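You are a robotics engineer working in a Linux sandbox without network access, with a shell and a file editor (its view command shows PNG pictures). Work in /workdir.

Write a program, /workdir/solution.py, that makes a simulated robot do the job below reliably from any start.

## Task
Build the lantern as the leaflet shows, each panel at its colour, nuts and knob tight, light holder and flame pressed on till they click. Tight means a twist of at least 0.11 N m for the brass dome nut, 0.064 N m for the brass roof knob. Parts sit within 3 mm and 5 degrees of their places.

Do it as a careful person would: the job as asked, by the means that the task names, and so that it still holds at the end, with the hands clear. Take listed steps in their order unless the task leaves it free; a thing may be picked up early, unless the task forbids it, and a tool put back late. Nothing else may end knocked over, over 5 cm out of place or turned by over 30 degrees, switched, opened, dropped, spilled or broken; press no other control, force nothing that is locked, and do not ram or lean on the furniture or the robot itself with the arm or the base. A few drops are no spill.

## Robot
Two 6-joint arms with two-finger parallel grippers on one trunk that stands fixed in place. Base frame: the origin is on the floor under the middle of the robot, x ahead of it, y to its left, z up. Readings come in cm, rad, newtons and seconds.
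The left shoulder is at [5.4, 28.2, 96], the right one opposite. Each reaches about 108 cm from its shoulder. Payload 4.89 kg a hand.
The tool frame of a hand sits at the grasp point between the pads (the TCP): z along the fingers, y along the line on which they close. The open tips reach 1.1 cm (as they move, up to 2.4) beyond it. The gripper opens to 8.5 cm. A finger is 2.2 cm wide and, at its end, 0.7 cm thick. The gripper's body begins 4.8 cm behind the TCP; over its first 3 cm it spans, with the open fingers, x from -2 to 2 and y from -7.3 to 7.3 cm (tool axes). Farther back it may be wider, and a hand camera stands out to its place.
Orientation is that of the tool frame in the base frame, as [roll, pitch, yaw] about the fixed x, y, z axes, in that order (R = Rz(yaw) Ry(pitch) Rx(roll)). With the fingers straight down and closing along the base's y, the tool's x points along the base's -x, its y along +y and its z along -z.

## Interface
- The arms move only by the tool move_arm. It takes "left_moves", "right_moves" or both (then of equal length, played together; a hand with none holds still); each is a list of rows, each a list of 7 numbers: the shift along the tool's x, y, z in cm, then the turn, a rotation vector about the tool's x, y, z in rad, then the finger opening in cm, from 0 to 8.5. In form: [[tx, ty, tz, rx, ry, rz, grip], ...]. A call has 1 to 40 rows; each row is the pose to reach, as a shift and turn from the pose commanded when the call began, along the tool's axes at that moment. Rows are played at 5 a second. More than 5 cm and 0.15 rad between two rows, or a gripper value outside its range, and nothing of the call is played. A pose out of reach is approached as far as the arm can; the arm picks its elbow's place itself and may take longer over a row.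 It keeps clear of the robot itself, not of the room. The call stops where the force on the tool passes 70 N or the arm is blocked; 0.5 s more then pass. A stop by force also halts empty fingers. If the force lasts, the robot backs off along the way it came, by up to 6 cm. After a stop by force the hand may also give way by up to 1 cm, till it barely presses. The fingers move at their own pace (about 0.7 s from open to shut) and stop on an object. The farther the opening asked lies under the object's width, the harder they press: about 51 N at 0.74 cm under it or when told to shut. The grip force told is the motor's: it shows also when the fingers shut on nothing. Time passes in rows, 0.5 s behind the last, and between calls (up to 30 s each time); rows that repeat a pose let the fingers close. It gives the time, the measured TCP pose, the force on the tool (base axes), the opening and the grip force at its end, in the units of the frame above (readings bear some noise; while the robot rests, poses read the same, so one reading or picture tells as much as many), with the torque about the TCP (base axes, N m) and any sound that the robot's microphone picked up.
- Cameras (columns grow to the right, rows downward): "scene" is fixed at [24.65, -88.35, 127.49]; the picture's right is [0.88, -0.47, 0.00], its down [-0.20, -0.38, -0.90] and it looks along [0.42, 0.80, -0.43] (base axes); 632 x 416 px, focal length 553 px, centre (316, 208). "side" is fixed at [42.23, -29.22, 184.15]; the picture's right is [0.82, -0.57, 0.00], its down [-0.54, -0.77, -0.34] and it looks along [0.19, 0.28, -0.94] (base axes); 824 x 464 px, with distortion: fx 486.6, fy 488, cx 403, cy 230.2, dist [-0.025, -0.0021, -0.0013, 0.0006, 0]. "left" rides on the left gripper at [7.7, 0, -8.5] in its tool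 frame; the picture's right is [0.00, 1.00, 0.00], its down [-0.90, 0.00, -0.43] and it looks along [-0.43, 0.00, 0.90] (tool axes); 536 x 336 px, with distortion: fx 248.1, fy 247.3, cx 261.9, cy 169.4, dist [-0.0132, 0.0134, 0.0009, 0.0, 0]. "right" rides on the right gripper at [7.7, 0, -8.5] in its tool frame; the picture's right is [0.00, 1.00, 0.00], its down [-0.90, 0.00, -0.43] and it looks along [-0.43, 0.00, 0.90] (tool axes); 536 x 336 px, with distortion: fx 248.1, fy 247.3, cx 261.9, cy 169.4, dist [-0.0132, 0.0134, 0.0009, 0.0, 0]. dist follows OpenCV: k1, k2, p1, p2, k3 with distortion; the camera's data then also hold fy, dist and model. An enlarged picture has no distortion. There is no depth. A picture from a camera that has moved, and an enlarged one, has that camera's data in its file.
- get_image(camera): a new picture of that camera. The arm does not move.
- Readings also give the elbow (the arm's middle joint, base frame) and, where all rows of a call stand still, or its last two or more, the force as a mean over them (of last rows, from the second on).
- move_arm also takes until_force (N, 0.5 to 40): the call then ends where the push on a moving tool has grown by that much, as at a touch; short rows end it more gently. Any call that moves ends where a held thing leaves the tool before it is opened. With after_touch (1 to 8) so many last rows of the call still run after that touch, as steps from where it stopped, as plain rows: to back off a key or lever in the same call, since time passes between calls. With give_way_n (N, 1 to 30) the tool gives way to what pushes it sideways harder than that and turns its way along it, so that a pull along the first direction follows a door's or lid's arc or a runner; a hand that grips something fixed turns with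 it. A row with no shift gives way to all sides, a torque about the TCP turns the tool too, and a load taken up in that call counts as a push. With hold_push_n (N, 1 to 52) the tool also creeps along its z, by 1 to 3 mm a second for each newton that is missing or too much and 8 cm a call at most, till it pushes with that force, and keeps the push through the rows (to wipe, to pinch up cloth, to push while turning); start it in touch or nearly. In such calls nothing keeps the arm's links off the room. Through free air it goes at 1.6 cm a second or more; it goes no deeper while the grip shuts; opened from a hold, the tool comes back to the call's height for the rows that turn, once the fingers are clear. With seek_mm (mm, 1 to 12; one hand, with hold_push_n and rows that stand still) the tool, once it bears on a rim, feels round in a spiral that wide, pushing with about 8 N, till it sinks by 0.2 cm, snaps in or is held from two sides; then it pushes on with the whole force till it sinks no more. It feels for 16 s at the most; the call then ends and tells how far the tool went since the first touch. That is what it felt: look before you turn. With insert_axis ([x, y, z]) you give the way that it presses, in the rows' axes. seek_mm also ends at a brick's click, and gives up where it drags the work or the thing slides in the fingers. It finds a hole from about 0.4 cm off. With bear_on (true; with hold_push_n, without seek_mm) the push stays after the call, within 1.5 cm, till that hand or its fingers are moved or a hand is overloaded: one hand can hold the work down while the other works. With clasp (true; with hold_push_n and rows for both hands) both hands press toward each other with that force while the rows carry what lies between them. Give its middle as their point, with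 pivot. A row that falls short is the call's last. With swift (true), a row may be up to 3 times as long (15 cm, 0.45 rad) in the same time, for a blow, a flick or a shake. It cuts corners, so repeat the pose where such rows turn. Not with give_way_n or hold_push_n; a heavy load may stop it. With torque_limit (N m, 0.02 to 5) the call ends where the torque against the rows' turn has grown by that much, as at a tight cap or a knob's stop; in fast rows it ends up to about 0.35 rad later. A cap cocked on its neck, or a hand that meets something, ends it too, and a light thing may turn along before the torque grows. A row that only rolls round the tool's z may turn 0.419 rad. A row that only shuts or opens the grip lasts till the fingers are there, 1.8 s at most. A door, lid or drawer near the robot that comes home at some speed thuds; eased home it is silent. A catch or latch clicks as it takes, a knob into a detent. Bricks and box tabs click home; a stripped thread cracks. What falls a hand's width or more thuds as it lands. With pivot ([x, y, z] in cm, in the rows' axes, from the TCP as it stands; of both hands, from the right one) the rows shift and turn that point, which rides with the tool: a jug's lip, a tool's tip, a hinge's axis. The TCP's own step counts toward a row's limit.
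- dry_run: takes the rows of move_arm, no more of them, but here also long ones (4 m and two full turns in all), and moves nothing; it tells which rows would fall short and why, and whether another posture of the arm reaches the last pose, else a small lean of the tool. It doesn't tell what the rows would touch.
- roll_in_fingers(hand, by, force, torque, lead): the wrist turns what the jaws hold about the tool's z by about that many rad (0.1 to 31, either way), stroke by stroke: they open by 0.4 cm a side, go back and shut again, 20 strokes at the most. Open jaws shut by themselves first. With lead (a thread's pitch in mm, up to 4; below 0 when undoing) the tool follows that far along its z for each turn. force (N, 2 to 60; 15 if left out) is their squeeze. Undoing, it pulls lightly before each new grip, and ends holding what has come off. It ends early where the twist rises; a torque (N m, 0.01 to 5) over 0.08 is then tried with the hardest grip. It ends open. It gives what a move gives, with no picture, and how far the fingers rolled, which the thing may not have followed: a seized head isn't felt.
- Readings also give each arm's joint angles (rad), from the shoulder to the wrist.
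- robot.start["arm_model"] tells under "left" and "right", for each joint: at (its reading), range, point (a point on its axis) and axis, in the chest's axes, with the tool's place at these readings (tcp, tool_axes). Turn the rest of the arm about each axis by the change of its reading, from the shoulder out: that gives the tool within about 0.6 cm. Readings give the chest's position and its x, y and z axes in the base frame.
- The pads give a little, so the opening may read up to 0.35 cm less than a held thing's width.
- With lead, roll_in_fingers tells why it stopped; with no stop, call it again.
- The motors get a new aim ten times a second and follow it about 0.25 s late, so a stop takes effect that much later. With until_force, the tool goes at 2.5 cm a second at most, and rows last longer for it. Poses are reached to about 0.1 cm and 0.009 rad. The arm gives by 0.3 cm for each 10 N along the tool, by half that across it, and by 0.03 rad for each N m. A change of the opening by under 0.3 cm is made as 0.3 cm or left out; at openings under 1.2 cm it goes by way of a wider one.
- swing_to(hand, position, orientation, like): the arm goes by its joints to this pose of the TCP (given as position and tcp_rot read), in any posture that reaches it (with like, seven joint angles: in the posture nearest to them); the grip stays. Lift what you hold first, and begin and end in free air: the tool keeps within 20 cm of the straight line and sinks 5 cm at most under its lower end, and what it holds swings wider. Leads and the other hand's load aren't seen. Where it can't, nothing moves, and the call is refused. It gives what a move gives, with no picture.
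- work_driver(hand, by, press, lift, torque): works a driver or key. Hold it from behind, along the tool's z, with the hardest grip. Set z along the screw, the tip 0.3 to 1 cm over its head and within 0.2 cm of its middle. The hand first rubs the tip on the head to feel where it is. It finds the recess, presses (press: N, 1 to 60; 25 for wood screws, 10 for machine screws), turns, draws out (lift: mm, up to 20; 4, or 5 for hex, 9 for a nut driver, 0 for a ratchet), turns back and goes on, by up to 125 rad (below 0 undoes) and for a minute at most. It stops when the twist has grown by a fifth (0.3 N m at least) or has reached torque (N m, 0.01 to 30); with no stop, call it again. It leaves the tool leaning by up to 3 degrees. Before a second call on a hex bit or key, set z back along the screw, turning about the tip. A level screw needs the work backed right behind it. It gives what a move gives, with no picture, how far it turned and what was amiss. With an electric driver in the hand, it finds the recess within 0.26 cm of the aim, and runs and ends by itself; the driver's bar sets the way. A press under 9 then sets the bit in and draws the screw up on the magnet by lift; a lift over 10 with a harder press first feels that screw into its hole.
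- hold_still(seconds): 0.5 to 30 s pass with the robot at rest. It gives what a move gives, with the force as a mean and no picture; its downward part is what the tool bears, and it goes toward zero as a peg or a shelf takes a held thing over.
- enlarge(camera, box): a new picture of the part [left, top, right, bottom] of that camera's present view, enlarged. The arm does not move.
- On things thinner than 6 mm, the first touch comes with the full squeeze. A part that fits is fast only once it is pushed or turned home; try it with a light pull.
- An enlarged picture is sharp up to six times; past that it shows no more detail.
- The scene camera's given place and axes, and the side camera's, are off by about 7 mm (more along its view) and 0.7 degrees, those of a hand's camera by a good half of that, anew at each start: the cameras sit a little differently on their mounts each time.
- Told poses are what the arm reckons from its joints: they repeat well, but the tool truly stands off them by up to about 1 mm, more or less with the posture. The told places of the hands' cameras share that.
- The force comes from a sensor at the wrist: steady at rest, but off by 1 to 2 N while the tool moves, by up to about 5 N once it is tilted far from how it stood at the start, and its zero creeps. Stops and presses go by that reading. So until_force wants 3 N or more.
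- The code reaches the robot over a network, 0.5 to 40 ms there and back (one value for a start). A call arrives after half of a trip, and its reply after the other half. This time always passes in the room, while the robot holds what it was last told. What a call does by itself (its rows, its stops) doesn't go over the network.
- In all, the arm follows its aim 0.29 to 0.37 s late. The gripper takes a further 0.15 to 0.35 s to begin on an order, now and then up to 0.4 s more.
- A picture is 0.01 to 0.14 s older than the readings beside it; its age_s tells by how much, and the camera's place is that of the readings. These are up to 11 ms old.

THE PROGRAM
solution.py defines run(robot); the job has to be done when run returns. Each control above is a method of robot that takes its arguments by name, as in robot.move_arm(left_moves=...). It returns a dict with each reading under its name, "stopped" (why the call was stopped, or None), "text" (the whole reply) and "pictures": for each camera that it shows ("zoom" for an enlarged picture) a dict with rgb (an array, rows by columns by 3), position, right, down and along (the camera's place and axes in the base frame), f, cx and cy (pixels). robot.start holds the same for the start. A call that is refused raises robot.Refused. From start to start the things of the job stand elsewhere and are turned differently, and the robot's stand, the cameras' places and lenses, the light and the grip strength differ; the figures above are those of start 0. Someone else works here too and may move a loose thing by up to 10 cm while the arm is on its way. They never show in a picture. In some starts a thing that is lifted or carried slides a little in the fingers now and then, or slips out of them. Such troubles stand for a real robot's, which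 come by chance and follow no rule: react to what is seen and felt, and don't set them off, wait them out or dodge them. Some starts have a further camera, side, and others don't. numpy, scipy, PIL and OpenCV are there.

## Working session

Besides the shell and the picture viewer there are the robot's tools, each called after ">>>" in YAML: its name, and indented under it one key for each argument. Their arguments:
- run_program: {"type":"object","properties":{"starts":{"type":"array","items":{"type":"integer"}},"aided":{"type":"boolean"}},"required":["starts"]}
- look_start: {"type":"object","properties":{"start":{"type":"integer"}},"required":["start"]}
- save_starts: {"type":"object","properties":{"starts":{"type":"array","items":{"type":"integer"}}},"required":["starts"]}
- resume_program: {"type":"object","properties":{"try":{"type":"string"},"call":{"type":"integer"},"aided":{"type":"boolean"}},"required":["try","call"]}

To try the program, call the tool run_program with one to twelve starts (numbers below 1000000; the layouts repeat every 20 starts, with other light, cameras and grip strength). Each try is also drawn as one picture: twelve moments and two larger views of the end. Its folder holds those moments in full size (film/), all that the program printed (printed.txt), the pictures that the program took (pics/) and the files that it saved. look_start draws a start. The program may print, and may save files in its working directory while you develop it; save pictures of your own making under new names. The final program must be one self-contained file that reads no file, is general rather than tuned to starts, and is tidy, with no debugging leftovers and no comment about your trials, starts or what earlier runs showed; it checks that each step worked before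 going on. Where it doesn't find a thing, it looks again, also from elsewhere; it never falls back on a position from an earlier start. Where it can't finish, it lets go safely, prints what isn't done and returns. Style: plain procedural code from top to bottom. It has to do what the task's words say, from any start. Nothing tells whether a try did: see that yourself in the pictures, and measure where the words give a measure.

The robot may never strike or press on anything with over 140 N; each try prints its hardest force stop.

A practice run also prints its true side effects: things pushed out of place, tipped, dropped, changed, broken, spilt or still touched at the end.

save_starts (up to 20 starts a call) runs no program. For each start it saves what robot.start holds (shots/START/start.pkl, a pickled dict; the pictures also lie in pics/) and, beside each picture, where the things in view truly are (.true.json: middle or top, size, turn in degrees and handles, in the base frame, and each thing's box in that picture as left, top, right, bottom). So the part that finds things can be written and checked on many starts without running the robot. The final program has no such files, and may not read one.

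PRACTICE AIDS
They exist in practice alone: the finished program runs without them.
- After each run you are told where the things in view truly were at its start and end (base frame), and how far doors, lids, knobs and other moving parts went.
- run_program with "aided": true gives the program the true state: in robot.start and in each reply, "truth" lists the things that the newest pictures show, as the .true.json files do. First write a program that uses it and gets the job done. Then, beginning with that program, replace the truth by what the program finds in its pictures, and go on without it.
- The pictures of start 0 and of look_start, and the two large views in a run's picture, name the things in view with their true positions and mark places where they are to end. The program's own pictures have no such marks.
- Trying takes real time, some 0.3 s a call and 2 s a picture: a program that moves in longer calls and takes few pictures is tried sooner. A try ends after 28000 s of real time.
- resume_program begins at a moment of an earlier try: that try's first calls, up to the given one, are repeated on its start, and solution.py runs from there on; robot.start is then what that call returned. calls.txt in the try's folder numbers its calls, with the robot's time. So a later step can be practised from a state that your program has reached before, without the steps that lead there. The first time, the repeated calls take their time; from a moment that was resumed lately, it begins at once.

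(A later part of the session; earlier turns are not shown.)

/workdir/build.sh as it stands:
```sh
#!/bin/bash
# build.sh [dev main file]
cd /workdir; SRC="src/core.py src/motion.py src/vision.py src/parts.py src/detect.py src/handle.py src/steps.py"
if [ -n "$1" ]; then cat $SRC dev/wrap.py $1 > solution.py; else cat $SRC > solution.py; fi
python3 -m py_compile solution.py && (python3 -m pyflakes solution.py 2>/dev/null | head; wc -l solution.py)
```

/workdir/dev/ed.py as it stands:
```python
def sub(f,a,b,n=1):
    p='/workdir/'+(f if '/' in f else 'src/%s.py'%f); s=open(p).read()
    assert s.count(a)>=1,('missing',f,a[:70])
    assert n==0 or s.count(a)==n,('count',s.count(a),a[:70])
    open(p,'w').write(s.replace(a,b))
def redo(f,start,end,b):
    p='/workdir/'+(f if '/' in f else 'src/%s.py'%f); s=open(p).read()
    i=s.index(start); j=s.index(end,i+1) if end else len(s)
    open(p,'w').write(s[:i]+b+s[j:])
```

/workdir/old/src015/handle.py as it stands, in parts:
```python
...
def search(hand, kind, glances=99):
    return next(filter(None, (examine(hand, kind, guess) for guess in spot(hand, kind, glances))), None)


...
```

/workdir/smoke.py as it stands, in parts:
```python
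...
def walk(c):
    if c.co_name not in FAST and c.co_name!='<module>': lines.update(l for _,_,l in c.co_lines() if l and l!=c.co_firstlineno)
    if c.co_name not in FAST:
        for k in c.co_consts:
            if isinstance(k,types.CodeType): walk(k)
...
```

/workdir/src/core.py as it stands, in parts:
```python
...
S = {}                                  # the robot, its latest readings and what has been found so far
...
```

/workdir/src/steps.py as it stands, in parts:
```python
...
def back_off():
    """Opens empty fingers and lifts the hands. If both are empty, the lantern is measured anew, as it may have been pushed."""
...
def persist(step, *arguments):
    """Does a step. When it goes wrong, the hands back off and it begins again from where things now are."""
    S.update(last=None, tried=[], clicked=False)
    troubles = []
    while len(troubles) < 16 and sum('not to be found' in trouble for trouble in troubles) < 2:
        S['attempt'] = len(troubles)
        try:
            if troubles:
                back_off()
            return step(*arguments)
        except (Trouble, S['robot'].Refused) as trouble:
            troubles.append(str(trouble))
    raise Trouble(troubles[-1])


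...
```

```bash
cd /workdir && ./build.sh && python3 - <<'E'
import ast,re
s=open('/workdir/solution.py').read(); t=ast.parse(s)
names=[n.name for n in t.body if isinstance(n,(ast.FunctionDef,ast.ClassDef))]+[x.id for n in t.body if isinstance(n,ast.Assign) for tg in n.targets for x in ast.walk(tg) if isinstance(x,ast.Name)]
used=[n.id for n in ast.walk(t) if isinstance(n,ast.Name) and isinstance(n.ctx,ast.Load)]
print('unused',[n for n in names if n not in used]); print('dups',{n for n in names if names.count(n)>1})
for f in ast.walk(t):
    if isinstance(f,ast.FunctionDef):
        u={n.id for n in ast.walk(f) if isinstance(n,ast.Name) and isinstance(n.ctx,ast.Load)}
        st={n.id for n in ast.walk(f) if isinstance(n,ast.Name) and isinstance(n.ctx,ast.Store)}|{a.arg for a in f.args.args}
        if st-u-{'_'}: print(f.name,st-u-{'_'})
print('longest',sorted(map(len,s.split('\n')))[-8:]); print([l for l in s.split('\n') if re.search(r'print\(|open\(|truth|imwrite|pickle',l)])
E
```

```text
2042 solution.py
unused ['run']
dups set()
longest [148, 148, 149, 149, 150, 152, 152, 154]
["            print('Stopped: %s. Not done: %s.' % (trouble, ', '.join(name for name, *_ in JOB[number:])))", "        print('The lantern is built.')", "        print('The hands could not be taken away: %s.' % trouble)"]
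```

```bash
cd /workdir && cat > /tmp/e4.py <<'E'
exec(open('/workdir/dev/ed.py').read())
sub('src/steps.py','''            if troubles:
                back_off()
''','''            if troubles:
                print('Trying again at %d s, as %s.' % (S['now']['time'], troubles[-1]))
                back_off()
''')
E
python3 /tmp/e4.py && ./build.sh && timeout 550 python3 -u smoke.py 0.005 1 | tail -5 && cp solution.py old/final_a.py && cp -r src old/v31 && cat src/core.py src/motion.py | sed -n 1,400p | grep -v '^$' | head -210
```

```text
2043 solution.py
Trying again at 267 s, as the post slipped out of the fingers.
Trying again at 299 s, as something is in the way of the fingers at the post.
Trying again at 768 s, as the nut slipped out of the fingers.
The lantern is built.
"""Builds the printed lantern. Lengths are in cm, angles in rad, poses are 4 x 4 matrices in the base frame."""
from itertools import product
import cv2
import numpy as np
from scipy.spatial.transform import Rotation
QUARTER = np.pi / 2
UP = np.array([0.0, 0.0, 1.0])
S = {}                                  # the robot, its latest readings and what has been found so far
class Trouble(Exception):
    """A step went wrong; it may be tried again."""
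# ---------------------------------------------------------------- geometry
def vec(*a):
    return np.array(a, float)
def norm(v):
    return float(np.linalg.norm(v))
def unit(v):
    return np.asarray(v, float) / norm(v)
def wrap(a, period=2 * np.pi):
    return (a + period / 2) % period - period / 2
def rot(v):
    return cv2.Rodrigues(np.array(v, float))[0]
def rotvec(R):
    return Rotation.from_matrix(R).as_rotvec()
def rz(a):
    return rot([0, 0, a])
def frame(p=(0, 0, 0), R=np.eye(3)):
    T = np.eye(4)
    T[:3, :3], T[:3, 3] = R, p
    return T
def inv(T):
    return frame(-T[:3, :3].T @ T[:3, 3], T[:3, :3].T)
def apply(T, p):
    return np.asarray(p, float) @ T[:3, :3].T + T[:3, 3]
def bearing(v):
    return float(np.arctan2(v[1], v[0]))
def level(a):
    return vec(np.cos(a), np.sin(a), 0)
def flatten(T):
    return frame(T[:3, 3], rz(bearing(T[:3, 0])))
def raised(T, dz):
    return frame(T[:3, 3] + dz * UP, T[:3, :3])
def at_height(T, z):
    return raised(T, z - T[2, 3])
def shifted(T, x):
    """T moved by x[:3] and turned by x[3:6] about its own origin, in the axes that T is given in."""
    return frame(T[:3, 3] + x[:3], rot(x[3:6]) @ T[:3, :3])
def down(p, yaw=0.0, lean=0.0):
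    """Tool pose with the fingers down and the camera facing along yaw; lean tips the fingers that way."""
    return frame(p, rz(yaw) @ np.diag([-1.0, 1.0, -1.0]) @ rot([0, -lean, 0]))
def box(x, y, z):
    """Corners of a box; each side is a range or a half-width."""
    sides = [s if np.ndim(s) else (-s, s) for s in (x, y, z)]
    return np.array([[a, b, c] for a in sides[0] for b in sides[1] for c in sides[2]], float)
def lathe(profile, at=(0, 0), sides=32):
    """Vertices of a round body from its (radius, height) pairs."""
    a = np.arange(sides) * 2 * np.pi / sides
    return np.concatenate([np.c_[at[0] + r * np.cos(a), at[1] + r * np.sin(a), np.full(sides, z)] for r, z in profile])
# ---------------------------------------------------------------- the arms
OTHER = {'left': 'right', 'right': 'left'}
ARM_SPAN, WRIST_SIDE, WRIST_OFFSET, HAND_LENGTH, ROLL_LIMIT = 81.7, 13.4, 10.0, 24.2, 2.97
def note(reply):
    S['now'] = reply
    S['clicked'] = S['clicked'] or 'snap' in reply['text']
    return reply
def tcp(hand):
    now = S['now']
    return frame(now[hand + '_position'], Rotation.from_euler('xyz', now[hand + '_tcp_rot']).as_matrix())
def opening(hand):
    return S['now'][hand + '_gripper_width']
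def force(hand):
    return vec(*S['now'][hand + '_force'])
def tip_reach(width):
    """How far the fingertips stand beyond the TCP at this opening."""
    return float(np.interp(width, (0, 1.5, 3, 4, 5, 6, 7, 8.5), (2.36, 2.40, 2.31, 2.22, 2.08, 1.87, 1.6, 1.06)))
def finger_shapes(width):
    """Convex pieces, in tool axes, that cover both fingers."""
    tip, y = tip_reach(width), width / 2
    pad = box(1.15, (y, y + 0.9), (tip - 3.9, tip + 0.05))
    link = np.r_[box(1.8, (y, y + 3.0), (tip - 4.5, tip - 3.6)), box(1.9, (0.5, 7.0), (-8, -7))]
    return [piece * (1, side, 1) for piece in (pad, link) for side in (1, -1)]
def posture(hand, T):
    """For a tool pose: the reach that the arm has left, its heading, the wrist's roll, and where its lowest joints are."""
    side = 1 if hand == 'right' else -1
    wrist = T[:3, 3] - HAND_LENGTH * T[:3, 2] - S['shoulder', hand]
    heading = bearing(wrist) - side * np.arcsin(min(1.0, WRIST_SIDE / norm(wrist[:2])))
    across = level(heading + QUARTER)
    axis = np.cross(T[:3, 2], across)
    joint = wrist - WRIST_OFFSET * unit(axis)
    inward, back = side * T[:3, 2] @ across, max(0.0, -T[:3, 2] @ level(heading))
    sound = inward < 0.85 and np.hypot(min(0.0, inward) / 0.6, back / 0.75) < 1      # beyond this the wrist may flip over
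    slack = ARM_SPAN - np.hypot(joint @ level(heading), joint[2]) if sound else -10.0
    roll = np.arctan2(-axis @ T[:3, 1], -axis @ T[:3, 0])
    return slack, heading, roll, S['shoulder', hand] + [joint, joint - side * WRIST_SIDE * across]
def reachable(hand, *poses, spare=0.3):
    return all(slack > spare and abs(roll) < ROLL_LIMIT for slack, _, roll, _ in (posture(hand, T) for T in poses))
def swing_and_yaw(T):
    axis = np.cross(-UP, T[:3, 2])
    swing = axis * np.arctan2(norm(axis), -T[2, 2]) / max(norm(axis), 1e-9)
    return swing, bearing(-rot(-swing) @ T[:3, 0])
def between(hand, A, B, step, turn):
    """Poses along the straight way from A to B; the wrist rolls the way round that its joint allows."""
    (swing_a, yaw_a), (swing_b, yaw_b) = swing_and_yaw(A), swing_and_yaw(B)
    allowed = sum(posture(hand, B)[1:3]) - sum(posture(hand, A)[1:3])
    spin = allowed + wrap(yaw_b - yaw_a - allowed)
    n = int(np.ceil(max(1.0, norm(B[:3, 3] - A[:3, 3]) / step, (abs(spin) + norm(swing_b - swing_a)) / turn)))
    return [frame(A[:3, 3] + t * (B[:3, 3] - A[:3, 3]),
                  rot(swing_a + t * (swing_b - swing_a)) @ down((0, 0, 0), yaw_a + t * spin)[:3, :3])
            for t in np.arange(1, n + 1) / n]
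def play(hand, poses, **options):
    """One move_arm call through these poses. Keeps track of the pose that is commanded afterwards."""
    start = S['aim', hand]
    steps = [inv(start) @ T for T in poses]
    rows = [[float(x) for x in (*D[:3, 3], *rotvec(D[:3, :3]), S['grip', hand])] for D in steps]
    reply = note(S['robot'].move_arm(**{hand + '_moves': rows}, **options))
    now, aim = tcp(hand), poses[-1]
    way = aim[:3, 3] - start[:3, 3]
    if reply['stopped'] and norm(way) > 1e-3:
        aim = frame(start[:3, 3] + unit(way) * ((now[:3, 3] - start[:3, 3]) @ unit(way)), aim[:3, :3])
    if norm(now[:3, 3] - aim[:3, 3]) > (0.15 if norm(force(hand)) < 2.5 and not options else 0.6):
        aim = frame(now[:3, 3], aim[:3, :3])
    S['aim', hand] = now if norm(rotvec(now[:3, :3].T @ aim[:3, :3])) > 0.04 else aim
    if 'left the tool' in (reply['stopped'] or ''):
        S['aim', hand] = now
        loser = OTHER[hand] if OTHER[hand] + ' hand' in reply['stopped'] else hand
        if S['held', loser]:
            raise Trouble('the %s slipped out of the fingers' % part_with(loser))
        return play(hand, poses[int(np.argmin([norm((T - now)[:3, 3]) for T in poses])):], **options)     # it was only touched
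    return reply
def part_with(hand):
    """Notes that the load has left the hand, and where. Returns its name."""
    kind, H = S['held', hand]
    S['held', hand], S['last'] = None, tcp(hand) @ H
    return kind
def go(hand, *targets, grip=None, step=4.0, wary=False):
    """Moves through free air, by straight lines, from target to target. A wary hand goes slowly and stops at a touch."""
    if grip is not None:
        S['grip', hand] = grip
    poses = [S['aim', hand]]
    for T in targets:
        poses += between(hand, poses[-1], T, min(step, 2.5) if S['held', hand] else step, 0.14) + [T]
    poses = poses[1:]
    while poses:
        turned = [norm(rotvec(S['aim', hand][:3, :3].T @ T[:3, :3])) > 2.9 for T in poses[:40]]
        n = turned.index(True) if any(turned) else len(turned)
        reply = play(hand, poses[:n], until_force=10.0) if wary else play(hand, poses[:n])
        if reply['stopped']:
            raise Trouble('the %s hand was stopped on its way: %s' % (hand, reply['stopped']))
        poses = poses[n:]
    if norm(tcp(hand)[:3, 3] - targets[-1][:3, 3]) > 0.5:
        play(hand, between(hand, S['aim', hand], targets[-1], 2.0, 0.14)[:39] + [targets[-1]])
    if norm(tcp(hand)[:3, 3] - targets[-1][:3, 3]) > 1.5:
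        raise Trouble('the %s hand did not get where it was sent' % hand)
def begin(robot):
    S.clear()
    S.update(robot=robot, built=[], done=[], things={}, around=[], last=None, tried=[], attempt=0, clicked=False)
    start = note(robot.start)
    for hand in OTHER:
        S['aim', hand], S['grip', hand], S['held', hand] = tcp(hand), 8.5, None
        S['shoulder', hand] = vec(*start['chest position']) + start['arm_model'][hand]['point'][0]
        S['lens', hand] = as_view(hand, start['pictures'][hand])
        S['mount', hand] = inv(tcp(hand)) @ S['lens', hand]['told']
        S['fix', hand] = np.eye(4)
```

>>> run_program:
  starts: [96,97,98,99,100,101,102,103,104,105,106,107]

```text
start 96: the program ran to its end; ended at 3229 s after 1476 calls; force stops 0; side effects: none; picture: runs/031_start96/film.png
truly, at the start (base frame, cm): lantern base middle [81.9, -11.3, 81.9], turned -92.0 degrees; grooved corner post middle [69.3, 20.9, 80.6], turned -93.0 degrees; yellow sun panel middle [82.1, 30.2, 80.5], turned -93.0 degrees; grooved corner post middle [69.0, 13.9, 80.6], turned -3.0 degrees; green leaf panel middle [68.5, 30.9, 80.5], turned -93.0 degrees; grooved corner post middle [78.3, 20.4, 80.6], turned 87.0 degrees; blue wave panel middle [88.9, 29.8, 80.5], turned -93.0 degrees; grooved corner post middle [77.9, 13.4, 80.6], turned -93.0 degrees; pink heart panel middle [75.3, 30.6, 80.5], turned -93.0 degrees; battery tea light middle [74.4, -35.7, 76.1], turned -88.0 degrees; lantern top frame middle [86.0, -31.2, 76.1], turned -88.0 degrees; lantern roof middle [86.6, -45.7, 77.0], turned -88.0 degrees; brass dome nut middle [67.3, -26.9, 75.5], turned -88.0 degrees; brass dome nut middle [67.5, -31.9, 75.5], turned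 -88.0 degrees; brass dome nut middle [67.7, -36.9, 75.5], turned -88.0 degrees; brass dome nut middle [72.0, -41.7, 75.5], turned -18.0 degrees
truly, at the end (base frame, cm): lantern base middle [78.1, -11.2, 81.9], turned -92.0 degrees; grooved corner post middle [82.9, -16.3, 81.8], turned 88.0 degrees; yellow sun panel middle [73.1, -11.1, 81.7], turned -92.0 degrees; grooved corner post middle [73.0, -16.1, 81.8], turned -2.0 degrees; green leaf panel middle [77.9, -16.2, 81.7], turned 179.0 degrees; grooved corner post middle [83.2, -6.3, 81.8], turned 178.0 degrees; blue wave panel middle [83.1, -11.4, 81.7], turned -92.0 degrees; grooved corner post middle [73.3, -6.0, 81.8], turned -92.0 degrees; pink heart panel middle [78.3, -6.2, 81.7], turned -2.0 degrees; battery tea light middle [78.1, -11.3, 77.9], turned -90.0 degrees; lantern top frame middle [78.1, -11.2, 88.3], turned -2.0 degrees; lantern roof middle [78.1, -11.2, 90.5], turned -91.0 degrees; brass dome nut middle [73.0, -16.1, 89.7], turned -97.0 degrees; brass dome nut middle [83.0, -16.4, 89.7], turned -73.0 degrees; brass dome nut middle [83.3, -6.4, 89.7], turned 139.0 degrees; brass dome nut middle [73.3, -6.1, 89.7], turned -1.0 degrees
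Trying again at 839 s, as the post does not sit at its place.
Trying again at 1095 s, as the yellow slipped out of the fingers.
Trying again at 1191 s, as something is in the way of the fingers at the yellow.
Trying again at 2493 s, as the nut slipped out of the fingers.
Trying again at 2877 s, as the knob has slid in the fingers.
Trying again at 2935 s, as the knob slipped out of the fingers.
The lantern is built.

start 97: the program ran to its end; ended at 2828 s after 1164 calls; force stops 0; side effects: none; picture: runs/031_start97/film.png
truly, at the start (base frame, cm): lantern base middle [79.9, -21.5, 81.9], turned -93.0 degrees; grooved corner post middle [71.0, 8.8, 80.6], turned -88.0 degrees; yellow sun panel middle [82.9, 19.3, 80.5], turned -88.0 degrees; grooved corner post middle [71.3, 1.8, 80.6], turned 2.0 degrees; green leaf panel middle [69.3, 18.7, 80.5], turned -88.0 degrees; grooved corner post middle [80.0, 9.2, 80.6], turned 92.0 degrees; blue wave panel middle [89.6, 19.6, 80.5], turned -88.0 degrees; grooved corner post middle [80.3, 2.2, 80.6], turned -88.0 degrees; pink heart panel middle [76.1, 19.0, 80.5], turned -88.0 degrees; battery tea light middle [74.1, -47.9, 76.1], turned 179.0 degrees; lantern top frame middle [86.4, -43.1, 76.1], turned -91.0 degrees; lantern roof middle [82.4, -57.5, 77.0], turned -28.0 degrees; brass dome nut middle [66.1, -35.2, 75.5], turned 163.0 degrees; brass dome nut middle [66.3, -42.4, 75.5], turned 180.0 degrees; brass dome nut middle [66.6, -47.3, 75.5], turned 127.0 degrees; brass dome nut middle [70.3, -52.8, 75.5], turned 68.0 degrees
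truly, at the end (base frame, cm): lantern base middle [79.8, -21.8, 81.9], turned -93.0 degrees; grooved corner post middle [84.6, -27.0, 81.8], turned 88.0 degrees; yellow sun panel middle [74.8, -21.7, 81.7], turned -92.0 degrees; grooved corner post middle [74.6, -26.6, 81.8], turned -3.0 degrees; green leaf panel middle [79.6, -26.8, 81.7], turned 178.0 degrees; grooved corner post middle [85.0, -17.1, 81.8], turned 178.0 degrees; blue wave panel middle [84.8, -22.0, 81.7], turned 88.0 degrees; grooved corner post middle [75.1, -16.7, 81.8], turned -93.0 degrees; pink heart panel middle [80.1, -16.9, 81.7], turned 178.0 degrees; battery tea light middle [79.8, -21.9, 77.9], turned -168.0 degrees; lantern top frame middle [79.8, -21.8, 88.3], turned -92.0 degrees; lantern roof middle [79.8, -21.8, 90.5], turned -1.0 degrees; brass dome nut middle [75.0, -16.6, 89.7], turned 152.0 degrees; brass dome nut middle [84.6, -27.0, 89.7], turned 167.0 degrees; brass dome nut middle [85.0, -17.1, 89.7], turned 117.0 degrees; brass dome nut middle [74.6, -26.6, 89.7], turned 88.0 degrees
Trying again at 249 s, as the fingers did not close on the flame.
Trying again at 2466 s, as the knob does not go tight.
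The lantern is built.

start 98: the program ran to its end; ended at 2608 s after 1314 calls; force stops 0; side effects: none; picture: runs/031_start98/film.png
truly, at the start (base frame, cm): lantern base middle [75.6, -20.5, 81.9], turned -89.0 degrees; grooved corner post middle [62.9, 9.9, 80.6], turned -90.0 degrees; yellow sun panel middle [75.2, 19.9, 80.5], turned -90.0 degrees; grooved corner post middle [62.9, 2.9, 80.6], turned 0.0 degrees; green leaf panel middle [61.6, 19.9, 80.5], turned -90.0 degrees; grooved corner post middle [71.9, 9.9, 80.6], turned 90.0 degrees; blue wave panel middle [82.0, 19.8, 80.5], turned -90.0 degrees; grooved corner post middle [71.9, 2.9, 80.6], turned -90.0 degrees; pink heart panel middle [68.4, 19.9, 80.5], turned -90.0 degrees; battery tea light middle [69.3, -49.0, 76.1], turned 114.0 degrees; lantern top frame middle [81.6, -43.5, 76.1], turned -90.0 degrees; lantern roof middle [81.6, -58.0, 77.0], turned -90.0 degrees; brass dome nut middle [62.6, -36.9, 75.5], turned 24.0 degrees; brass dome nut middle [60.5, -44.3, 75.5], turned 18.0 degrees; brass dome nut middle [61.0, -50.1, 75.5], turned -141.0 degrees; brass dome nut middle [63.1, -53.5, 75.5], turned -90.0 degrees
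truly, at the end (base frame, cm): lantern base middle [75.4, -20.6, 81.9], turned -88.0 degrees; grooved corner post middle [80.6, -25.5, 81.8], turned 92.0 degrees; yellow sun panel middle [86.0, 12.2, 74.7], turned -103.0 degrees; grooved corner post middle [70.6, -25.8, 81.8], turned 2.0 degrees; green leaf panel middle [65.7, 25.3, 80.5], turned -80.0 degrees; grooved corner post middle [80.2, -15.5, 81.8], turned -179.0 degrees; blue wave panel middle [80.4, -20.5, 81.7], turned -88.0 degrees; grooved corner post middle [70.3, -15.8, 81.8], turned -88.0 degrees; pink heart panel middle [72.6, 26.2, 80.5], turned -80.0 degrees; battery tea light middle [75.4, -20.7, 77.9], turned 130.0 degrees; lantern top frame middle [81.6, -43.5, 76.1], turned -90.0 degrees; lantern roof middle [81.6, -58.0, 77.0], turned -90.0 degrees; brass dome nut middle [62.6, -36.9, 75.5], turned 24.0 degrees; brass dome nut middle [60.5, -44.3, 75.5], turned 18.0 degrees; brass dome nut middle [61.0, -50.1, 75.5], turned -141.0 degrees; brass dome nut middle [63.1, -53.5, 75.5], turned -90.0 degrees
Trying again at 881 s, as the yellow slipped out of the fingers.
Trying again at 985 s, as the yellow slipped out of the fingers.
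Trying again at 1070 s, as the fingers did not close on the yellow.
Trying again at 1154 s, as the fingers did not close on the yellow.
Trying again at 1223 s, as the yellow lies where no hand can take it.
Trying again at 1319 s, as the fingers did not close on the yellow.
Trying again at 1410 s, as the fingers did not close on the yellow.
Trying again at 1512 s, as the yellow lies where no hand can take it.
Trying again at 1601 s, as the yellow slipped out of the fingers.
Trying again at 1685 s, as the fingers did not close on the yellow.
Trying again at 1769 s, as the yellow slipped out of the fingers.
Trying again at 1863 s, as the fingers did not close on the yellow.
Trying again at 1936 s, as the yellow lies where no hand can take it.
Trying again at 2074 s, as the yellow slipped out of the fingers.
Trying again at 2337 s, as the fingers did not close on the yellow.
Stopped: the fingers did not close on the yellow. Not done: yellow panel, pink panel, green panel, squaring the posts, top frame, nut, nut, nut, nut, roof, knob.

start 99: the program ran to its end; ended at 2878 s after 1219 calls; force stops 0; side effects: none; picture: runs/031_start99/film.png
truly, at the start (base frame, cm): lantern base middle [86.4, -13.0, 81.9], turned -93.0 degrees; grooved corner post middle [74.3, 19.6, 80.6], turned -87.0 degrees; yellow sun panel middle [86.0, 30.2, 80.5], turned -87.0 degrees; grooved corner post middle [74.6, 12.6, 80.6], turned 3.0 degrees; green leaf panel middle [72.4, 29.5, 80.5], turned -87.0 degrees; grooved corner post middle [83.2, 20.0, 80.6], turned 93.0 degrees; blue wave panel middle [92.8, 30.5, 80.5], turned -87.0 degrees; grooved corner post middle [83.6, 13.0, 80.6], turned -87.0 degrees; pink heart panel middle [79.2, 29.8, 80.5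], turned -87.0 degrees; battery tea light middle [78.6, -36.1, 76.1], turned 1.0 degrees; lantern top frame middle [91.6, -33.5, 76.1], turned -90.0 degrees; lantern roof middle [91.6, -48.0, 77.0], turned -90.0 degrees; brass dome nut middle [68.1, -24.6, 74.9], turned 110.0 degrees; brass dome nut middle [73.2, -31.9, 75.5], turned 73.0 degrees; brass dome nut middle [71.7, -39.9, 75.5], turned -112.0 degrees; brass dome nut middle [75.2, -46.0, 75.5], turned -173.0 degrees
truly, at the end (base frame, cm): lantern base middle [79.4, -13.2, 81.9], turned -93.0 degrees; grooved corner post middle [84.0, -18.5, 81.8], turned 87.0 degrees; yellow sun panel middle [74.4, -13.0, 81.7], turned -93.0 degrees; grooved corner post middle [74.0, -17.9, 81.8], turned -3.0 degrees; green leaf panel middle [79.0, -18.3, 81.7], turned 177.0 degrees; grooved corner post middle [84.6, -8.5, 81.8], turned 177.0 degrees; blue wave panel middle [84.3, -13.6, 81.7], turned 87.0 degrees; grooved corner post middle [74.6, -7.9, 81.8], turned -93.0 degrees; pink heart panel middle [79.6, -8.2, 81.7], turned -3.0 degrees; battery tea light middle [79.4, -13.2, 77.9], turned -4.0 degrees; lantern top frame middle [79.4, -13.2, 88.3], turned -3.0 degrees; lantern roof middle [79.4, -13.2, 90.5], turned -92.0 degrees; brass dome nut middle [74.6, -7.9, 89.7], turned 132.0 degrees; brass dome nut middle [74.1, -17.9, 89.7], turned 61.0 degrees; brass dome nut middle [84.6, -8.5, 89.7], turned -121.0 degrees; brass dome nut middle [84.1, -18.5, 89.7], turned -157.0 degrees
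Trying again at 2248 s, as something is in the way of the fingers at the nut.
Trying again at 2292 s, as something is in the way of the fingers at the nut.
The lantern is built.

start 100: the program ran to its end; ended at 2907 s after 1292 calls; force stops 0; side effects: none; picture: runs/031_start100/film.png
truly, at the start (base frame, cm): lantern base middle [74.2, -12.2, 81.9], turned -93.0 degrees; grooved corner post middle [64.6, 19.3, 80.6], turned -84.0 degrees; yellow sun panel middle [75.8, 30.4, 80.5], turned -84.0 degrees; grooved corner post middle [65.2, 12.3, 80.6], turned 6.0 degrees; green leaf panel middle [62.2, 29.1, 80.5], turned -84.0 degrees; grooved corner post middle [73.5, 20.1, 80.6], turned 96.0 degrees; blue wave panel middle [82.5, 31.1, 80.5], turned -84.0 degrees; grooved corner post middle [74.2, 13.2, 80.6], turned -84.0 degrees; pink heart panel middle [69.0, 29.7, 80.5], turned -84.0 degrees; battery tea light middle [69.5, -37.5, 76.1], turned -92.0 degrees; lantern top frame middle [81.4, -33.8, 76.1], turned -92.0 degrees; lantern roof middle [81.0, -48.3, 77.0], turned -92.0 degrees; brass dome nut middle [61.2, -21.6, 74.9], turned -169.0 degrees; brass dome nut middle [62.9, -33.3, 75.5], turned -92.0 degrees; brass dome nut middle [62.7, -38.3, 75.5], turned -92.0 degrees; brass dome nut middle [67.7, -43.1, 75.5], turned -150.0 degrees
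truly, at the end (base frame, cm): lantern base middle [74.3, -12.3, 81.9], turned -92.0 degrees; grooved corner post middle [79.0, -17.5, 81.8], turned 85.0 degrees; yellow sun panel middle [69.3, -12.2, 81.7], turned -93.0 degrees; grooved corner post middle [69.1, -17.1, 81.8], turned -3.0 degrees; green leaf panel middle [74.1, -17.3, 81.7], turned 178.0 degrees; grooved corner post middle [79.5, -7.5, 81.8], turned 177.0 degrees; blue wave panel middle [79.4, -12.5, 81.7], turned -93.0 degrees; grooved corner post middle [69.5, -7.1, 81.8], turned -92.0 degrees; pink heart panel middle [74.6, -7.3, 81.7], turned -3.0 degrees; battery tea light middle [74.3, -12.3, 77.9], turned -82.0 degrees; lantern top frame middle [74.2, -12.2, 88.3], turned -2.0 degrees; lantern roof middle [74.2, -12.2, 90.5], turned -91.0 degrees; brass dome nut middle [69.5, -7.1, 89.7], turned 145.0 degrees; brass dome nut middle [69.1, -17.0, 89.7], turned -69.0 degrees; brass dome nut middle [79.5, -7.5, 89.7], turned -74.0 degrees; brass dome nut middle [79.1, -17.5, 89.7], turned -137.0 degrees
Trying again at 2166 s, as the fingers did not close on the nut.
The lantern is built.

start 101: the program ran to its end; ended at 2675 s after 1115 calls; force stops 0; side effects: none; picture: runs/031_start101/film.png
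truly, at the start (base frame, cm): lantern base middle [86.2, -17.1, 81.9], turned -100.0 degrees; grooved corner post middle [75.6, 11.5, 80.6], turned -90.0 degrees; yellow sun panel middle [87.8, 21.5, 80.5], turned -90.0 degrees; grooved corner post middle [75.6, 4.5, 80.6], turned 0.0 degrees; green leaf panel middle [74.2, 21.5, 80.5], turned -90.0 degrees; grooved corner post middle [84.6, 11.5, 80.6], turned 90.0 degrees; blue wave panel middle [94.6, 21.5, 80.5], turned -90.0 degrees; grooved corner post middle [84.6, 4.5, 80.6], turned -90.0 degrees; pink heart panel middle [81.0, 21.5, 80.5], turned -90.0 degrees; battery tea light middle [77.6, -42.8, 76.1], turned -37.0 degrees; lantern top frame middle [91.2, -37.6, 76.1], turned -95.0 degrees; lantern roof middle [90.0, -52.1, 77.0], turned -95.0 degrees; brass dome nut middle [73.2, -31.1, 75.5], turned -95.0 degrees; brass dome nut middle [72.8, -36.1, 75.5], turned -95.0 degrees; brass dome nut middle [70.7, -42.1, 75.5], turned 9.0 degrees; brass dome nut middle [72.0, -46.1, 75.5], turned -95.0 degrees
truly, at the end (base frame, cm): lantern base middle [80.8, -17.1, 81.9], turned -102.0 degrees; grooved corner post middle [84.7, -23.0, 81.8], turned 80.0 degrees; yellow sun panel middle [75.8, -16.1, 81.7], turned -102.0 degrees; grooved corner post middle [74.9, -21.0, 81.8], turned -11.0 degrees; green leaf panel middle [79.7, -21.9, 81.7], turned 168.0 degrees; grooved corner post middle [86.7, -13.3, 81.8], turned 168.0 degrees; blue wave panel middle [85.7, -18.1, 81.7], turned 78.0 degrees; grooved corner post middle [76.9, -11.2, 81.8], turned -102.0 degrees; pink heart panel middle [81.7, -12.3, 81.7], turned -12.0 degrees; battery tea light middle [80.8, -17.1, 77.9], turned -35.0 degrees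; lantern top frame middle [80.8, -17.1, 88.3], turned -12.0 degrees; lantern roof middle [80.8, -17.1, 90.5], turned -100.0 degrees; brass dome nut middle [76.9, -11.2, 89.7], turned -113.0 degrees; brass dome nut middle [86.7, -13.2, 89.7], turned -74.0 degrees; brass dome nut middle [74.9, -21.0, 89.7], turned 2.0 degrees; brass dome nut middle [84.7, -23.0, 89.7], turned -77.0 degrees
The lantern is built.

start 102: the program ran to its end; ended at 2510 s after 1023 calls; force stops 0; side effects: none; picture: runs/031_start102/film.png
truly, at the start (base frame, cm): lantern base middle [76.2, -16.1, 81.9], turned -88.0 degrees; grooved corner post middle [64.5, 15.2, 80.6], turned -96.0 degrees; yellow sun panel middle [77.6, 23.9, 80.5], turned -96.0 degrees; grooved corner post middle [63.8, 8.2, 80.6], turned -6.0 degrees; green leaf panel middle [64.1, 25.3, 80.5], turned -96.0 degrees; grooved corner post middle [73.4, 14.3, 80.6], turned 84.0 degrees; blue wave panel middle [84.4, 23.3, 80.5], turned -96.0 degrees; grooved corner post middle [72.8, 7.3, 80.6], turned -96.0 degrees; pink heart panel middle [70.9, 24.6, 80.5], turned -96.0 degrees; battery tea light middle [69.2, -41.2, 76.1], turned -86.0 degrees; lantern top frame middle [80.7, -36.3, 76.1], turned -86.0 degrees; lantern roof middle [84.1, -50.9, 77.0], turned -111.0 degrees; brass dome nut middle [61.8, -32.7, 75.5], turned -86.0 degrees; brass dome nut middle [59.8, -39.3, 75.5], turned 94.0 degrees; brass dome nut middle [64.4, -40.9, 75.5], turned -114.0 degrees; brass dome nut middle [67.5, -45.9, 75.5], turned 99.0 degrees
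truly, at the end (base frame, cm): lantern base middle [76.2, -16.1, 81.9], turned -89.0 degrees; grooved corner post middle [81.3, -21.0, 81.8], turned 90.0 degrees; yellow sun panel middle [71.2, -16.3, 81.7], turned -89.0 degrees; grooved corner post middle [71.1, -11.2, 81.8], turned -89.0 degrees; green leaf panel middle [76.2, -21.2, 81.7], turned -179.0 degrees; grooved corner post middle [81.1, -11.1, 81.8], turned -179.0 degrees; blue wave panel middle [81.2, -16.1, 81.7], turned -88.0 degrees; grooved corner post middle [71.3, -21.2, 81.8], turned 0.0 degrees; pink heart panel middle [76.1, -11.1, 81.7], turned -179.0 degrees; battery tea light middle [76.1, -16.1, 77.9], turned -102.0 degrees; lantern top frame middle [76.2, -16.1, 88.3], turned 2.0 degrees; lantern roof middle [76.2, -16.1, 90.5], turned -87.0 degrees; brass dome nut middle [81.3, -21.0, 89.7], turned -98.0 degrees; brass dome nut middle [71.3, -21.2, 89.7], turned 113.0 degrees; brass dome nut middle [81.1, -11.0, 89.7], turned -97.0 degrees; brass dome nut middle [71.1, -11.2, 89.7], turned 117.0 degrees
The lantern is built.

start 103: the program ran to its end; ended at 694 s after 418 calls; force stops 0; side effects: none; picture: runs/031_start103/film.png
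truly, at the start (base frame, cm): lantern base middle [70.8, -22.2, 81.9], turned -75.0 degrees; grooved corner post middle [60.7, 8.6, 80.6], turned -94.0 degrees; yellow sun panel middle [73.7, 17.6, 80.5], turned -94.0 degrees; grooved corner post middle [60.2, 1.6, 80.6], turned -4.0 degrees; green leaf panel middle [60.1, 18.7, 80.5], turned -94.0 degrees; grooved corner post middle [69.7, 7.9, 80.6], turned 86.0 degrees; blue wave panel middle [80.5, 17.1, 80.5], turned -94.0 degrees; grooved corner post middle [69.2, 0.9, 80.6], turned -94.0 degrees; pink heart panel middle [66.9, 18.2, 80.5], turned -94.0 degrees; battery tea light middle [64.6, -47.0, 76.1], turned -88.0 degrees; lantern top frame middle [76.3, -42.5, 76.1], turned -88.0 degrees; lantern roof middle [76.8, -57.0, 77.0], turned -88.0 degrees; brass dome nut middle [58.9, -39.2, 75.5], turned 133.0 degrees; brass dome nut middle [57.8, -43.2, 75.5], turned -88.0 degrees; brass dome nut middle [58.0, -48.2, 75.5], turned -88.0 degrees; brass dome nut middle [58.2, -53.2, 75.5], turned -88.0 degrees
truly, at the end (base frame, cm): lantern base middle [70.8, -22.2, 81.9], turned -75.0 degrees; grooved corner post middle [60.7, 8.6, 80.6], turned -94.0 degrees; yellow sun panel middle [73.7, 17.6, 80.5], turned -94.0 degrees; grooved corner post middle [60.2, 1.6, 80.6], turned -4.0 degrees; green leaf panel middle [60.1, 18.7, 80.5], turned -94.0 degrees; grooved corner post middle [69.7, 7.9, 80.6], turned 86.0 degrees; blue wave panel middle [80.5, 17.1, 80.5], turned -94.0 degrees; grooved corner post middle [69.2, 0.9, 80.6], turned -94.0 degrees; pink heart panel middle [66.9, 18.2, 80.5], turned -94.0 degrees; battery tea light middle [64.6, -47.0, 76.1], turned -88.0 degrees; lantern top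 frame middle [76.3, -42.5, 76.1], turned -88.0 degrees; lantern roof middle [76.8, -57.0, 77.0], turned -88.0 degrees; brass dome nut middle [58.9, -39.2, 75.5], turned 133.0 degrees; brass dome nut middle [57.8, -43.2, 75.5], turned -88.0 degrees; brass dome nut middle [58.0, -48.2, 75.5], turned -88.0 degrees; brass dome nut middle [58.2, -53.2, 75.5], turned -88.0 degrees
Trying again at 112 s, as the holder slipped out of the fingers.
Trying again at 400 s, as the holder is not to be found.
Stopped: the holder is not to be found. Not done: light holder, drawing the base near, tea light, flame, post, post, post, post, blue panel, yellow panel, pink panel, green panel, squaring the posts, top frame, nut, nut, nut, nut, roof, knob.

start 104: the program ran to its end; ended at 989 s after 563 calls; force stops 1, the hardest at 77 N; side effects: none; picture: runs/031_start104/film.png
truly, at the start (base frame, cm): lantern base middle [71.9, -16.5, 81.9], turned -93.0 degrees; grooved corner post middle [61.5, 13.6, 80.6], turned -89.0 degrees; yellow sun panel middle [73.5, 23.8, 80.5], turned -89.0 degrees; grooved corner post middle [61.6, 6.6, 80.6], turned 1.0 degrees; green leaf panel middle [59.9, 23.5, 80.5], turned -89.0 degrees; grooved corner post middle [70.5, 13.8, 80.6], turned 91.0 degrees; blue wave panel middle [80.3, 24.0, 80.5], turned -89.0 degrees; grooved corner post middle [70.6, 6.8, 80.6], turned -89.0 degrees; pink heart panel middle [66.7, 23.7, 80.5], turned -89.0 degrees; battery tea light middle [64.8, -40.8, 76.1], turned -86.0 degrees; lantern top frame middle [76.3, -35.9, 76.1], turned -86.0 degrees; lantern roof middle [77.3, -50.4, 77.0], turned -86.0 degrees; brass dome nut middle [59.0, -30.0, 75.5], turned 20.0 degrees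; brass dome nut middle [58.2, -39.8, 75.5], turned 27.0 degrees; brass dome nut middle [57.9, -44.4, 75.5], turned -173.0 degrees; brass dome nut middle [61.4, -49.4, 75.5], turned -40.0 degrees
truly, at the end (base frame, cm): lantern base middle [72.0, -16.5, 81.9], turned -93.0 degrees; grooved corner post middle [61.5, 13.6, 80.6], turned -89.0 degrees; yellow sun panel middle [73.5, 23.8, 80.5], turned -89.0 degrees; grooved corner post middle [61.6, 6.6, 80.6], turned 1.0 degrees; green leaf panel middle [59.9, 23.5, 80.5], turned -89.0 degrees; grooved corner post middle [70.5, 13.8, 80.6], turned 91.0 degrees; blue wave panel middle [80.3, 24.0, 80.5], turned -89.0 degrees; grooved corner post middle [70.6, 6.8, 80.6], turned -89.0 degrees; pink heart panel middle [66.7, 23.7, 80.5], turned -89.0 degrees; battery tea light middle [64.8, -40.8, 76.1], turned -86.0 degrees; lantern top frame middle [76.3, -35.9, 76.1], turned -86.0 degrees; lantern roof middle [77.3, -50.4, 77.0], turned -86.0 degrees; brass dome nut middle [59.0, -30.0, 75.5], turned 20.0 degrees; brass dome nut middle [58.2, -39.8, 75.5], turned 27.0 degrees; brass dome nut middle [57.9, -44.4, 75.5], turned -173.0 degrees; brass dome nut middle [61.4, -49.4, 75.5], turned -40.0 degrees
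Trying again at 111 s, as the holder slipped out of the fingers.
Trying again at 208 s, as the holder does not click home.
Trying again at 259 s, as the holder does not click home.
Trying again at 317 s, as the holder does not click home.
Trying again at 368 s, as the holder does not click home.
Trying again at 422 s, as the holder does not click home.
Trying again at 514 s, as the holder does not click home.
Trying again at 565 s, as the holder does not click home.
Trying again at 619 s, as the holder does not click home.
Trying again at 669 s, as the holder does not click home.
Trying again at 720 s, as the holder does not click home.
Trying again at 778 s, as the holder does not click home.
Trying again at 835 s, as the holder does not click home.
Trying again at 885 s, as the holder does not click home.
Trying again at 936 s, as the holder does not click home.
Stopped: the holder does not click home. Not done: light holder, drawing the base near, tea light, flame, post, post, post, post, blue panel, yellow panel, pink panel, green panel, squaring the posts, top frame, nut, nut, nut, nut, roof, knob.

start 105: the program ran to its end; ended at 2570 s after 1041 calls; force stops 0; side effects: none; picture: runs/031_start105/film.png
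truly, at the start (base frame, cm): lantern base middle [75.3, -20.9, 81.9], turned -86.0 degrees; grooved corner post middle [63.4, 7.5, 80.6], turned -89.0 degrees; yellow sun panel middle [75.4, 17.7, 80.5], turned -89.0 degrees; grooved corner post middle [63.5, 0.5, 80.6], turned 1.0 degrees; green leaf panel middle [61.8, 17.4, 80.5], turned -89.0 degrees; grooved corner post middle [72.4, 7.7, 80.6], turned 91.0 degrees; blue wave panel middle [82.2, 17.9, 80.5], turned -89.0 degrees; grooved corner post middle [72.5, 0.7, 80.6], turned -89.0 degrees; pink heart panel middle [68.6, 17.6, 80.5], turned -89.0 degrees; battery tea light middle [71.2, -44.9, 76.1], turned -91.0 degrees; lantern top frame middle [83.1, -41.1, 76.1], turned -91.0 degrees; lantern roof middle [87.5, -53.8, 77.0], turned 87.0 degrees; brass dome nut middle [63.6, -37.0, 75.5], turned -173.0 degrees; brass dome nut middle [64.6, -40.8, 75.5], turned -91.0 degrees; brass dome nut middle [66.5, -49.9, 75.5], turned 58.0 degrees; brass dome nut middle [61.8, -52.1, 75.5], turned 13.0 degrees
truly, at the end (base frame, cm): lantern base middle [75.2, -20.7, 81.9], turned -84.0 degrees; grooved corner post middle [80.6, -25.1, 81.8], turned 97.0 degrees; yellow sun panel middle [70.1, -21.1, 81.7], turned -84.0 degrees; grooved corner post middle [70.7, -26.1, 81.8], turned 7.0 degrees; green leaf panel middle [75.6, -25.7, 81.7], turned -175.0 degrees; grooved corner post middle [79.6, -15.2, 81.8], turned -175.0 degrees; blue wave panel middle [80.0, -20.1, 81.7], turned -84.0 degrees; grooved corner post middle [69.6, -16.2, 81.8], turned -84.0 degrees; pink heart panel middle [74.6, -15.6, 81.7], turned -174.0 degrees; battery tea light middle [75.1, -20.7, 77.9], turned -71.0 degrees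; lantern top frame middle [75.2, -20.7, 88.3], turned 6.0 degrees; lantern roof middle [75.1, -20.7, 90.5], turned 97.0 degrees; brass dome nut middle [80.6, -25.2, 89.7], turned 16.0 degrees; brass dome nut middle [70.7, -26.2, 89.7], turned -71.0 degrees; brass dome nut middle [69.7, -16.2, 89.7], turned 72.0 degrees; brass light holder middle [75.2, -20.7, 76.5], turned -40.0 degrees
The lantern is built.

start 106: the program ran to its end; ended at 5189 s after 3330 calls; force stops 0; side effects: none; picture: runs/031_start106/film.png
truly, at the start (base frame, cm): lantern base middle [81.0, -12.6, 81.9], turned -90.0 degrees; grooved corner post middle [68.8, 18.6, 80.6], turned -90.0 degrees; yellow sun panel middle [81.1, 28.6, 80.5], turned -90.0 degrees; grooved corner post middle [68.8, 11.6, 80.6], turned 0.0 degrees; green leaf panel middle [67.5, 28.6, 80.5], turned -90.0 degrees; grooved corner post middle [77.8, 18.6, 80.6], turned 90.0 degrees; blue wave panel middle [87.9, 28.5, 80.5], turned -90.0 degrees; grooved corner post middle [77.8, 11.6, 80.6], turned -90.0 degrees; pink heart panel middle [74.3, 28.6, 80.5], turned -90.0 degrees; battery tea light middle [74.8, -37.5, 76.1], turned -90.0 degrees; lantern top frame middle [89.5, -30.2, 76.0], turned 86.0 degrees; lantern roof middle [88.8, -45.1, 77.0], turned -13.0 degrees; brass dome nut middle [68.1, -28.5, 75.5], turned -90.0 degrees; brass dome nut middle [65.9, -32.8, 75.5], turned -134.0 degrees; brass dome nut middle [68.1, -38.5, 75.5], turned -90.0 degrees; brass dome nut middle [68.1, -43.5, 75.5], turned -90.0 degrees
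truly, at the end (base frame, cm): lantern base middle [81.5, -12.7, 81.9], turned -92.0 degrees; grooved corner post middle [86.4, -17.9, 81.8], turned 88.0 degrees; yellow sun panel middle [76.5, -12.5, 81.7], turned -91.0 degrees; grooved corner post middle [76.4, -17.5, 81.8], turned -2.0 degrees; green leaf panel middle [81.5, -17.7, 81.7], turned 178.0 degrees; grooved corner post middle [86.6, -7.9, 81.8], turned 176.0 degrees; blue wave panel middle [86.5, -12.8, 81.7], turned -91.0 degrees; grooved corner post middle [76.6, -7.5, 81.8], turned -92.0 degrees; pink heart panel middle [81.7, -7.7, 81.7], turned -2.0 degrees; battery tea light middle [81.5, -12.7, 77.9], turned -46.0 degrees; lantern top frame middle [81.5, -12.7, 88.3], turned 179.0 degrees; lantern roof middle [87.9, -46.5, 77.0], turned 0.0 degrees; brass dome nut middle [86.4, -17.9, 89.7], turned -102.0 degrees; brass dome nut middle [76.7, -7.6, 89.7], turned -121.0 degrees; brass dome nut middle [86.7, -7.9, 89.7], turned -70.0 degrees; brass dome nut middle [76.4, -17.6, 89.7], turned -71.0 degrees
Trying again at 2487 s, as the roof does not go in.
Trying again at 2634 s, as the roof does not go in.
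Trying again at 2784 s, as the roof does not go in.
Trying again at 3018 s, as the roof does not go in.
Trying again at 3180 s, as the roof does not go in.
Trying again at 3343 s, as the roof does not go in.
Trying again at 3552 s, as the roof does not go in.
Trying again at 3713 s, as the roof does not go in.
Trying again at 3898 s, as the roof does not go in.
Trying again at 4082 s, as the roof does not go in.
Trying again at 4211 s, as the roof does not go in.
Trying again at 4376 s, as the roof does not go in.
Trying again at 4590 s, as the roof does not go in.
Trying again at 4745 s, as the roof does not go in.
Trying again at 4920 s, as the roof does not go in.
Stopped: the roof does not go in. Not done: roof, knob.

start 107: the program ran to its end; ended at 2784 s after 1216 calls; force stops 0; side effects: none; picture: runs/031_start107/film.png
truly, at the start (base frame, cm): lantern base middle [79.8, -15.6, 81.9], turned -86.0 degrees; grooved corner post middle [71.4, 14.7, 80.6], turned -92.0 degrees; yellow sun panel middle [83.9, 24.4, 80.5], turned -92.0 degrees; grooved corner post middle [71.2, 7.7, 80.6], turned -2.0 degrees; green leaf panel middle [70.3, 24.8, 80.5], turned -92.0 degrees; grooved corner post middle [80.4, 14.5, 80.6], turned 88.0 degrees; blue wave panel middle [90.7, 24.2, 80.5], turned -92.0 degrees; grooved corner post middle [80.2, 7.5, 80.6], turned -92.0 degrees; pink heart panel middle [77.1, 24.6, 80.5], turned -92.0 degrees; battery tea light middle [74.0, -44.2, 76.1], turned 117.0 degrees; lantern top frame middle [87.2, -36.8, 76.1], turned -96.0 degrees; lantern roof middle [85.7, -51.2, 77.0], turned -96.0 degrees; brass dome nut middle [71.0, -30.0, 75.5], turned -149.0 degrees; brass dome nut middle [68.8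, -34.9, 75.5], turned -96.0 degrees; brass dome nut middle [68.3, -39.9, 75.5], turned -96.0 degrees; brass dome nut middle [65.8, -46.1, 75.5], turned 141.0 degrees
truly, at the end (base frame, cm): lantern base middle [79.8, -15.4, 81.9], turned -86.0 degrees; grooved corner post middle [85.1, -20.1, 81.8], turned 93.0 degrees; yellow sun panel middle [74.9, -15.7, 81.7], turned -86.0 degrees; grooved corner post middle [75.1, -20.7, 81.8], turned 4.0 degrees; green leaf panel middle [80.1, -20.4, 81.7], turned -176.0 degrees; grooved corner post middle [84.5, -10.2, 81.8], turned -176.0 degrees; blue wave panel middle [84.8, -15.1, 81.7], turned 93.0 degrees; grooved corner post middle [74.5, -10.7, 81.8], turned -86.0 degrees; pink heart panel middle [79.5, -10.4, 81.7], turned 3.0 degrees; battery tea light middle [79.8, -15.4, 77.9], turned 135.0 degrees; lantern top frame middle [79.8, -15.4, 88.3], turned 4.0 degrees; lantern roof middle [79.8, -15.4, 90.5], turned -175.0 degrees; brass dome nut middle [74.5, -10.8, 89.7], turned 168.0 degrees; brass dome nut middle [85.1, -20.1, 89.7], turned -111.0 degrees; brass dome nut middle [84.5, -10.1, 89.7], turned -78.0 degrees; brass dome nut middle [75.1, -20.7, 89.7], turned 136.0 degrees
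Trying again at 2269 s, as the roof slipped out of the fingers.
Trying again at 2455 s, as the roof does not go in.
The lantern is built.
```

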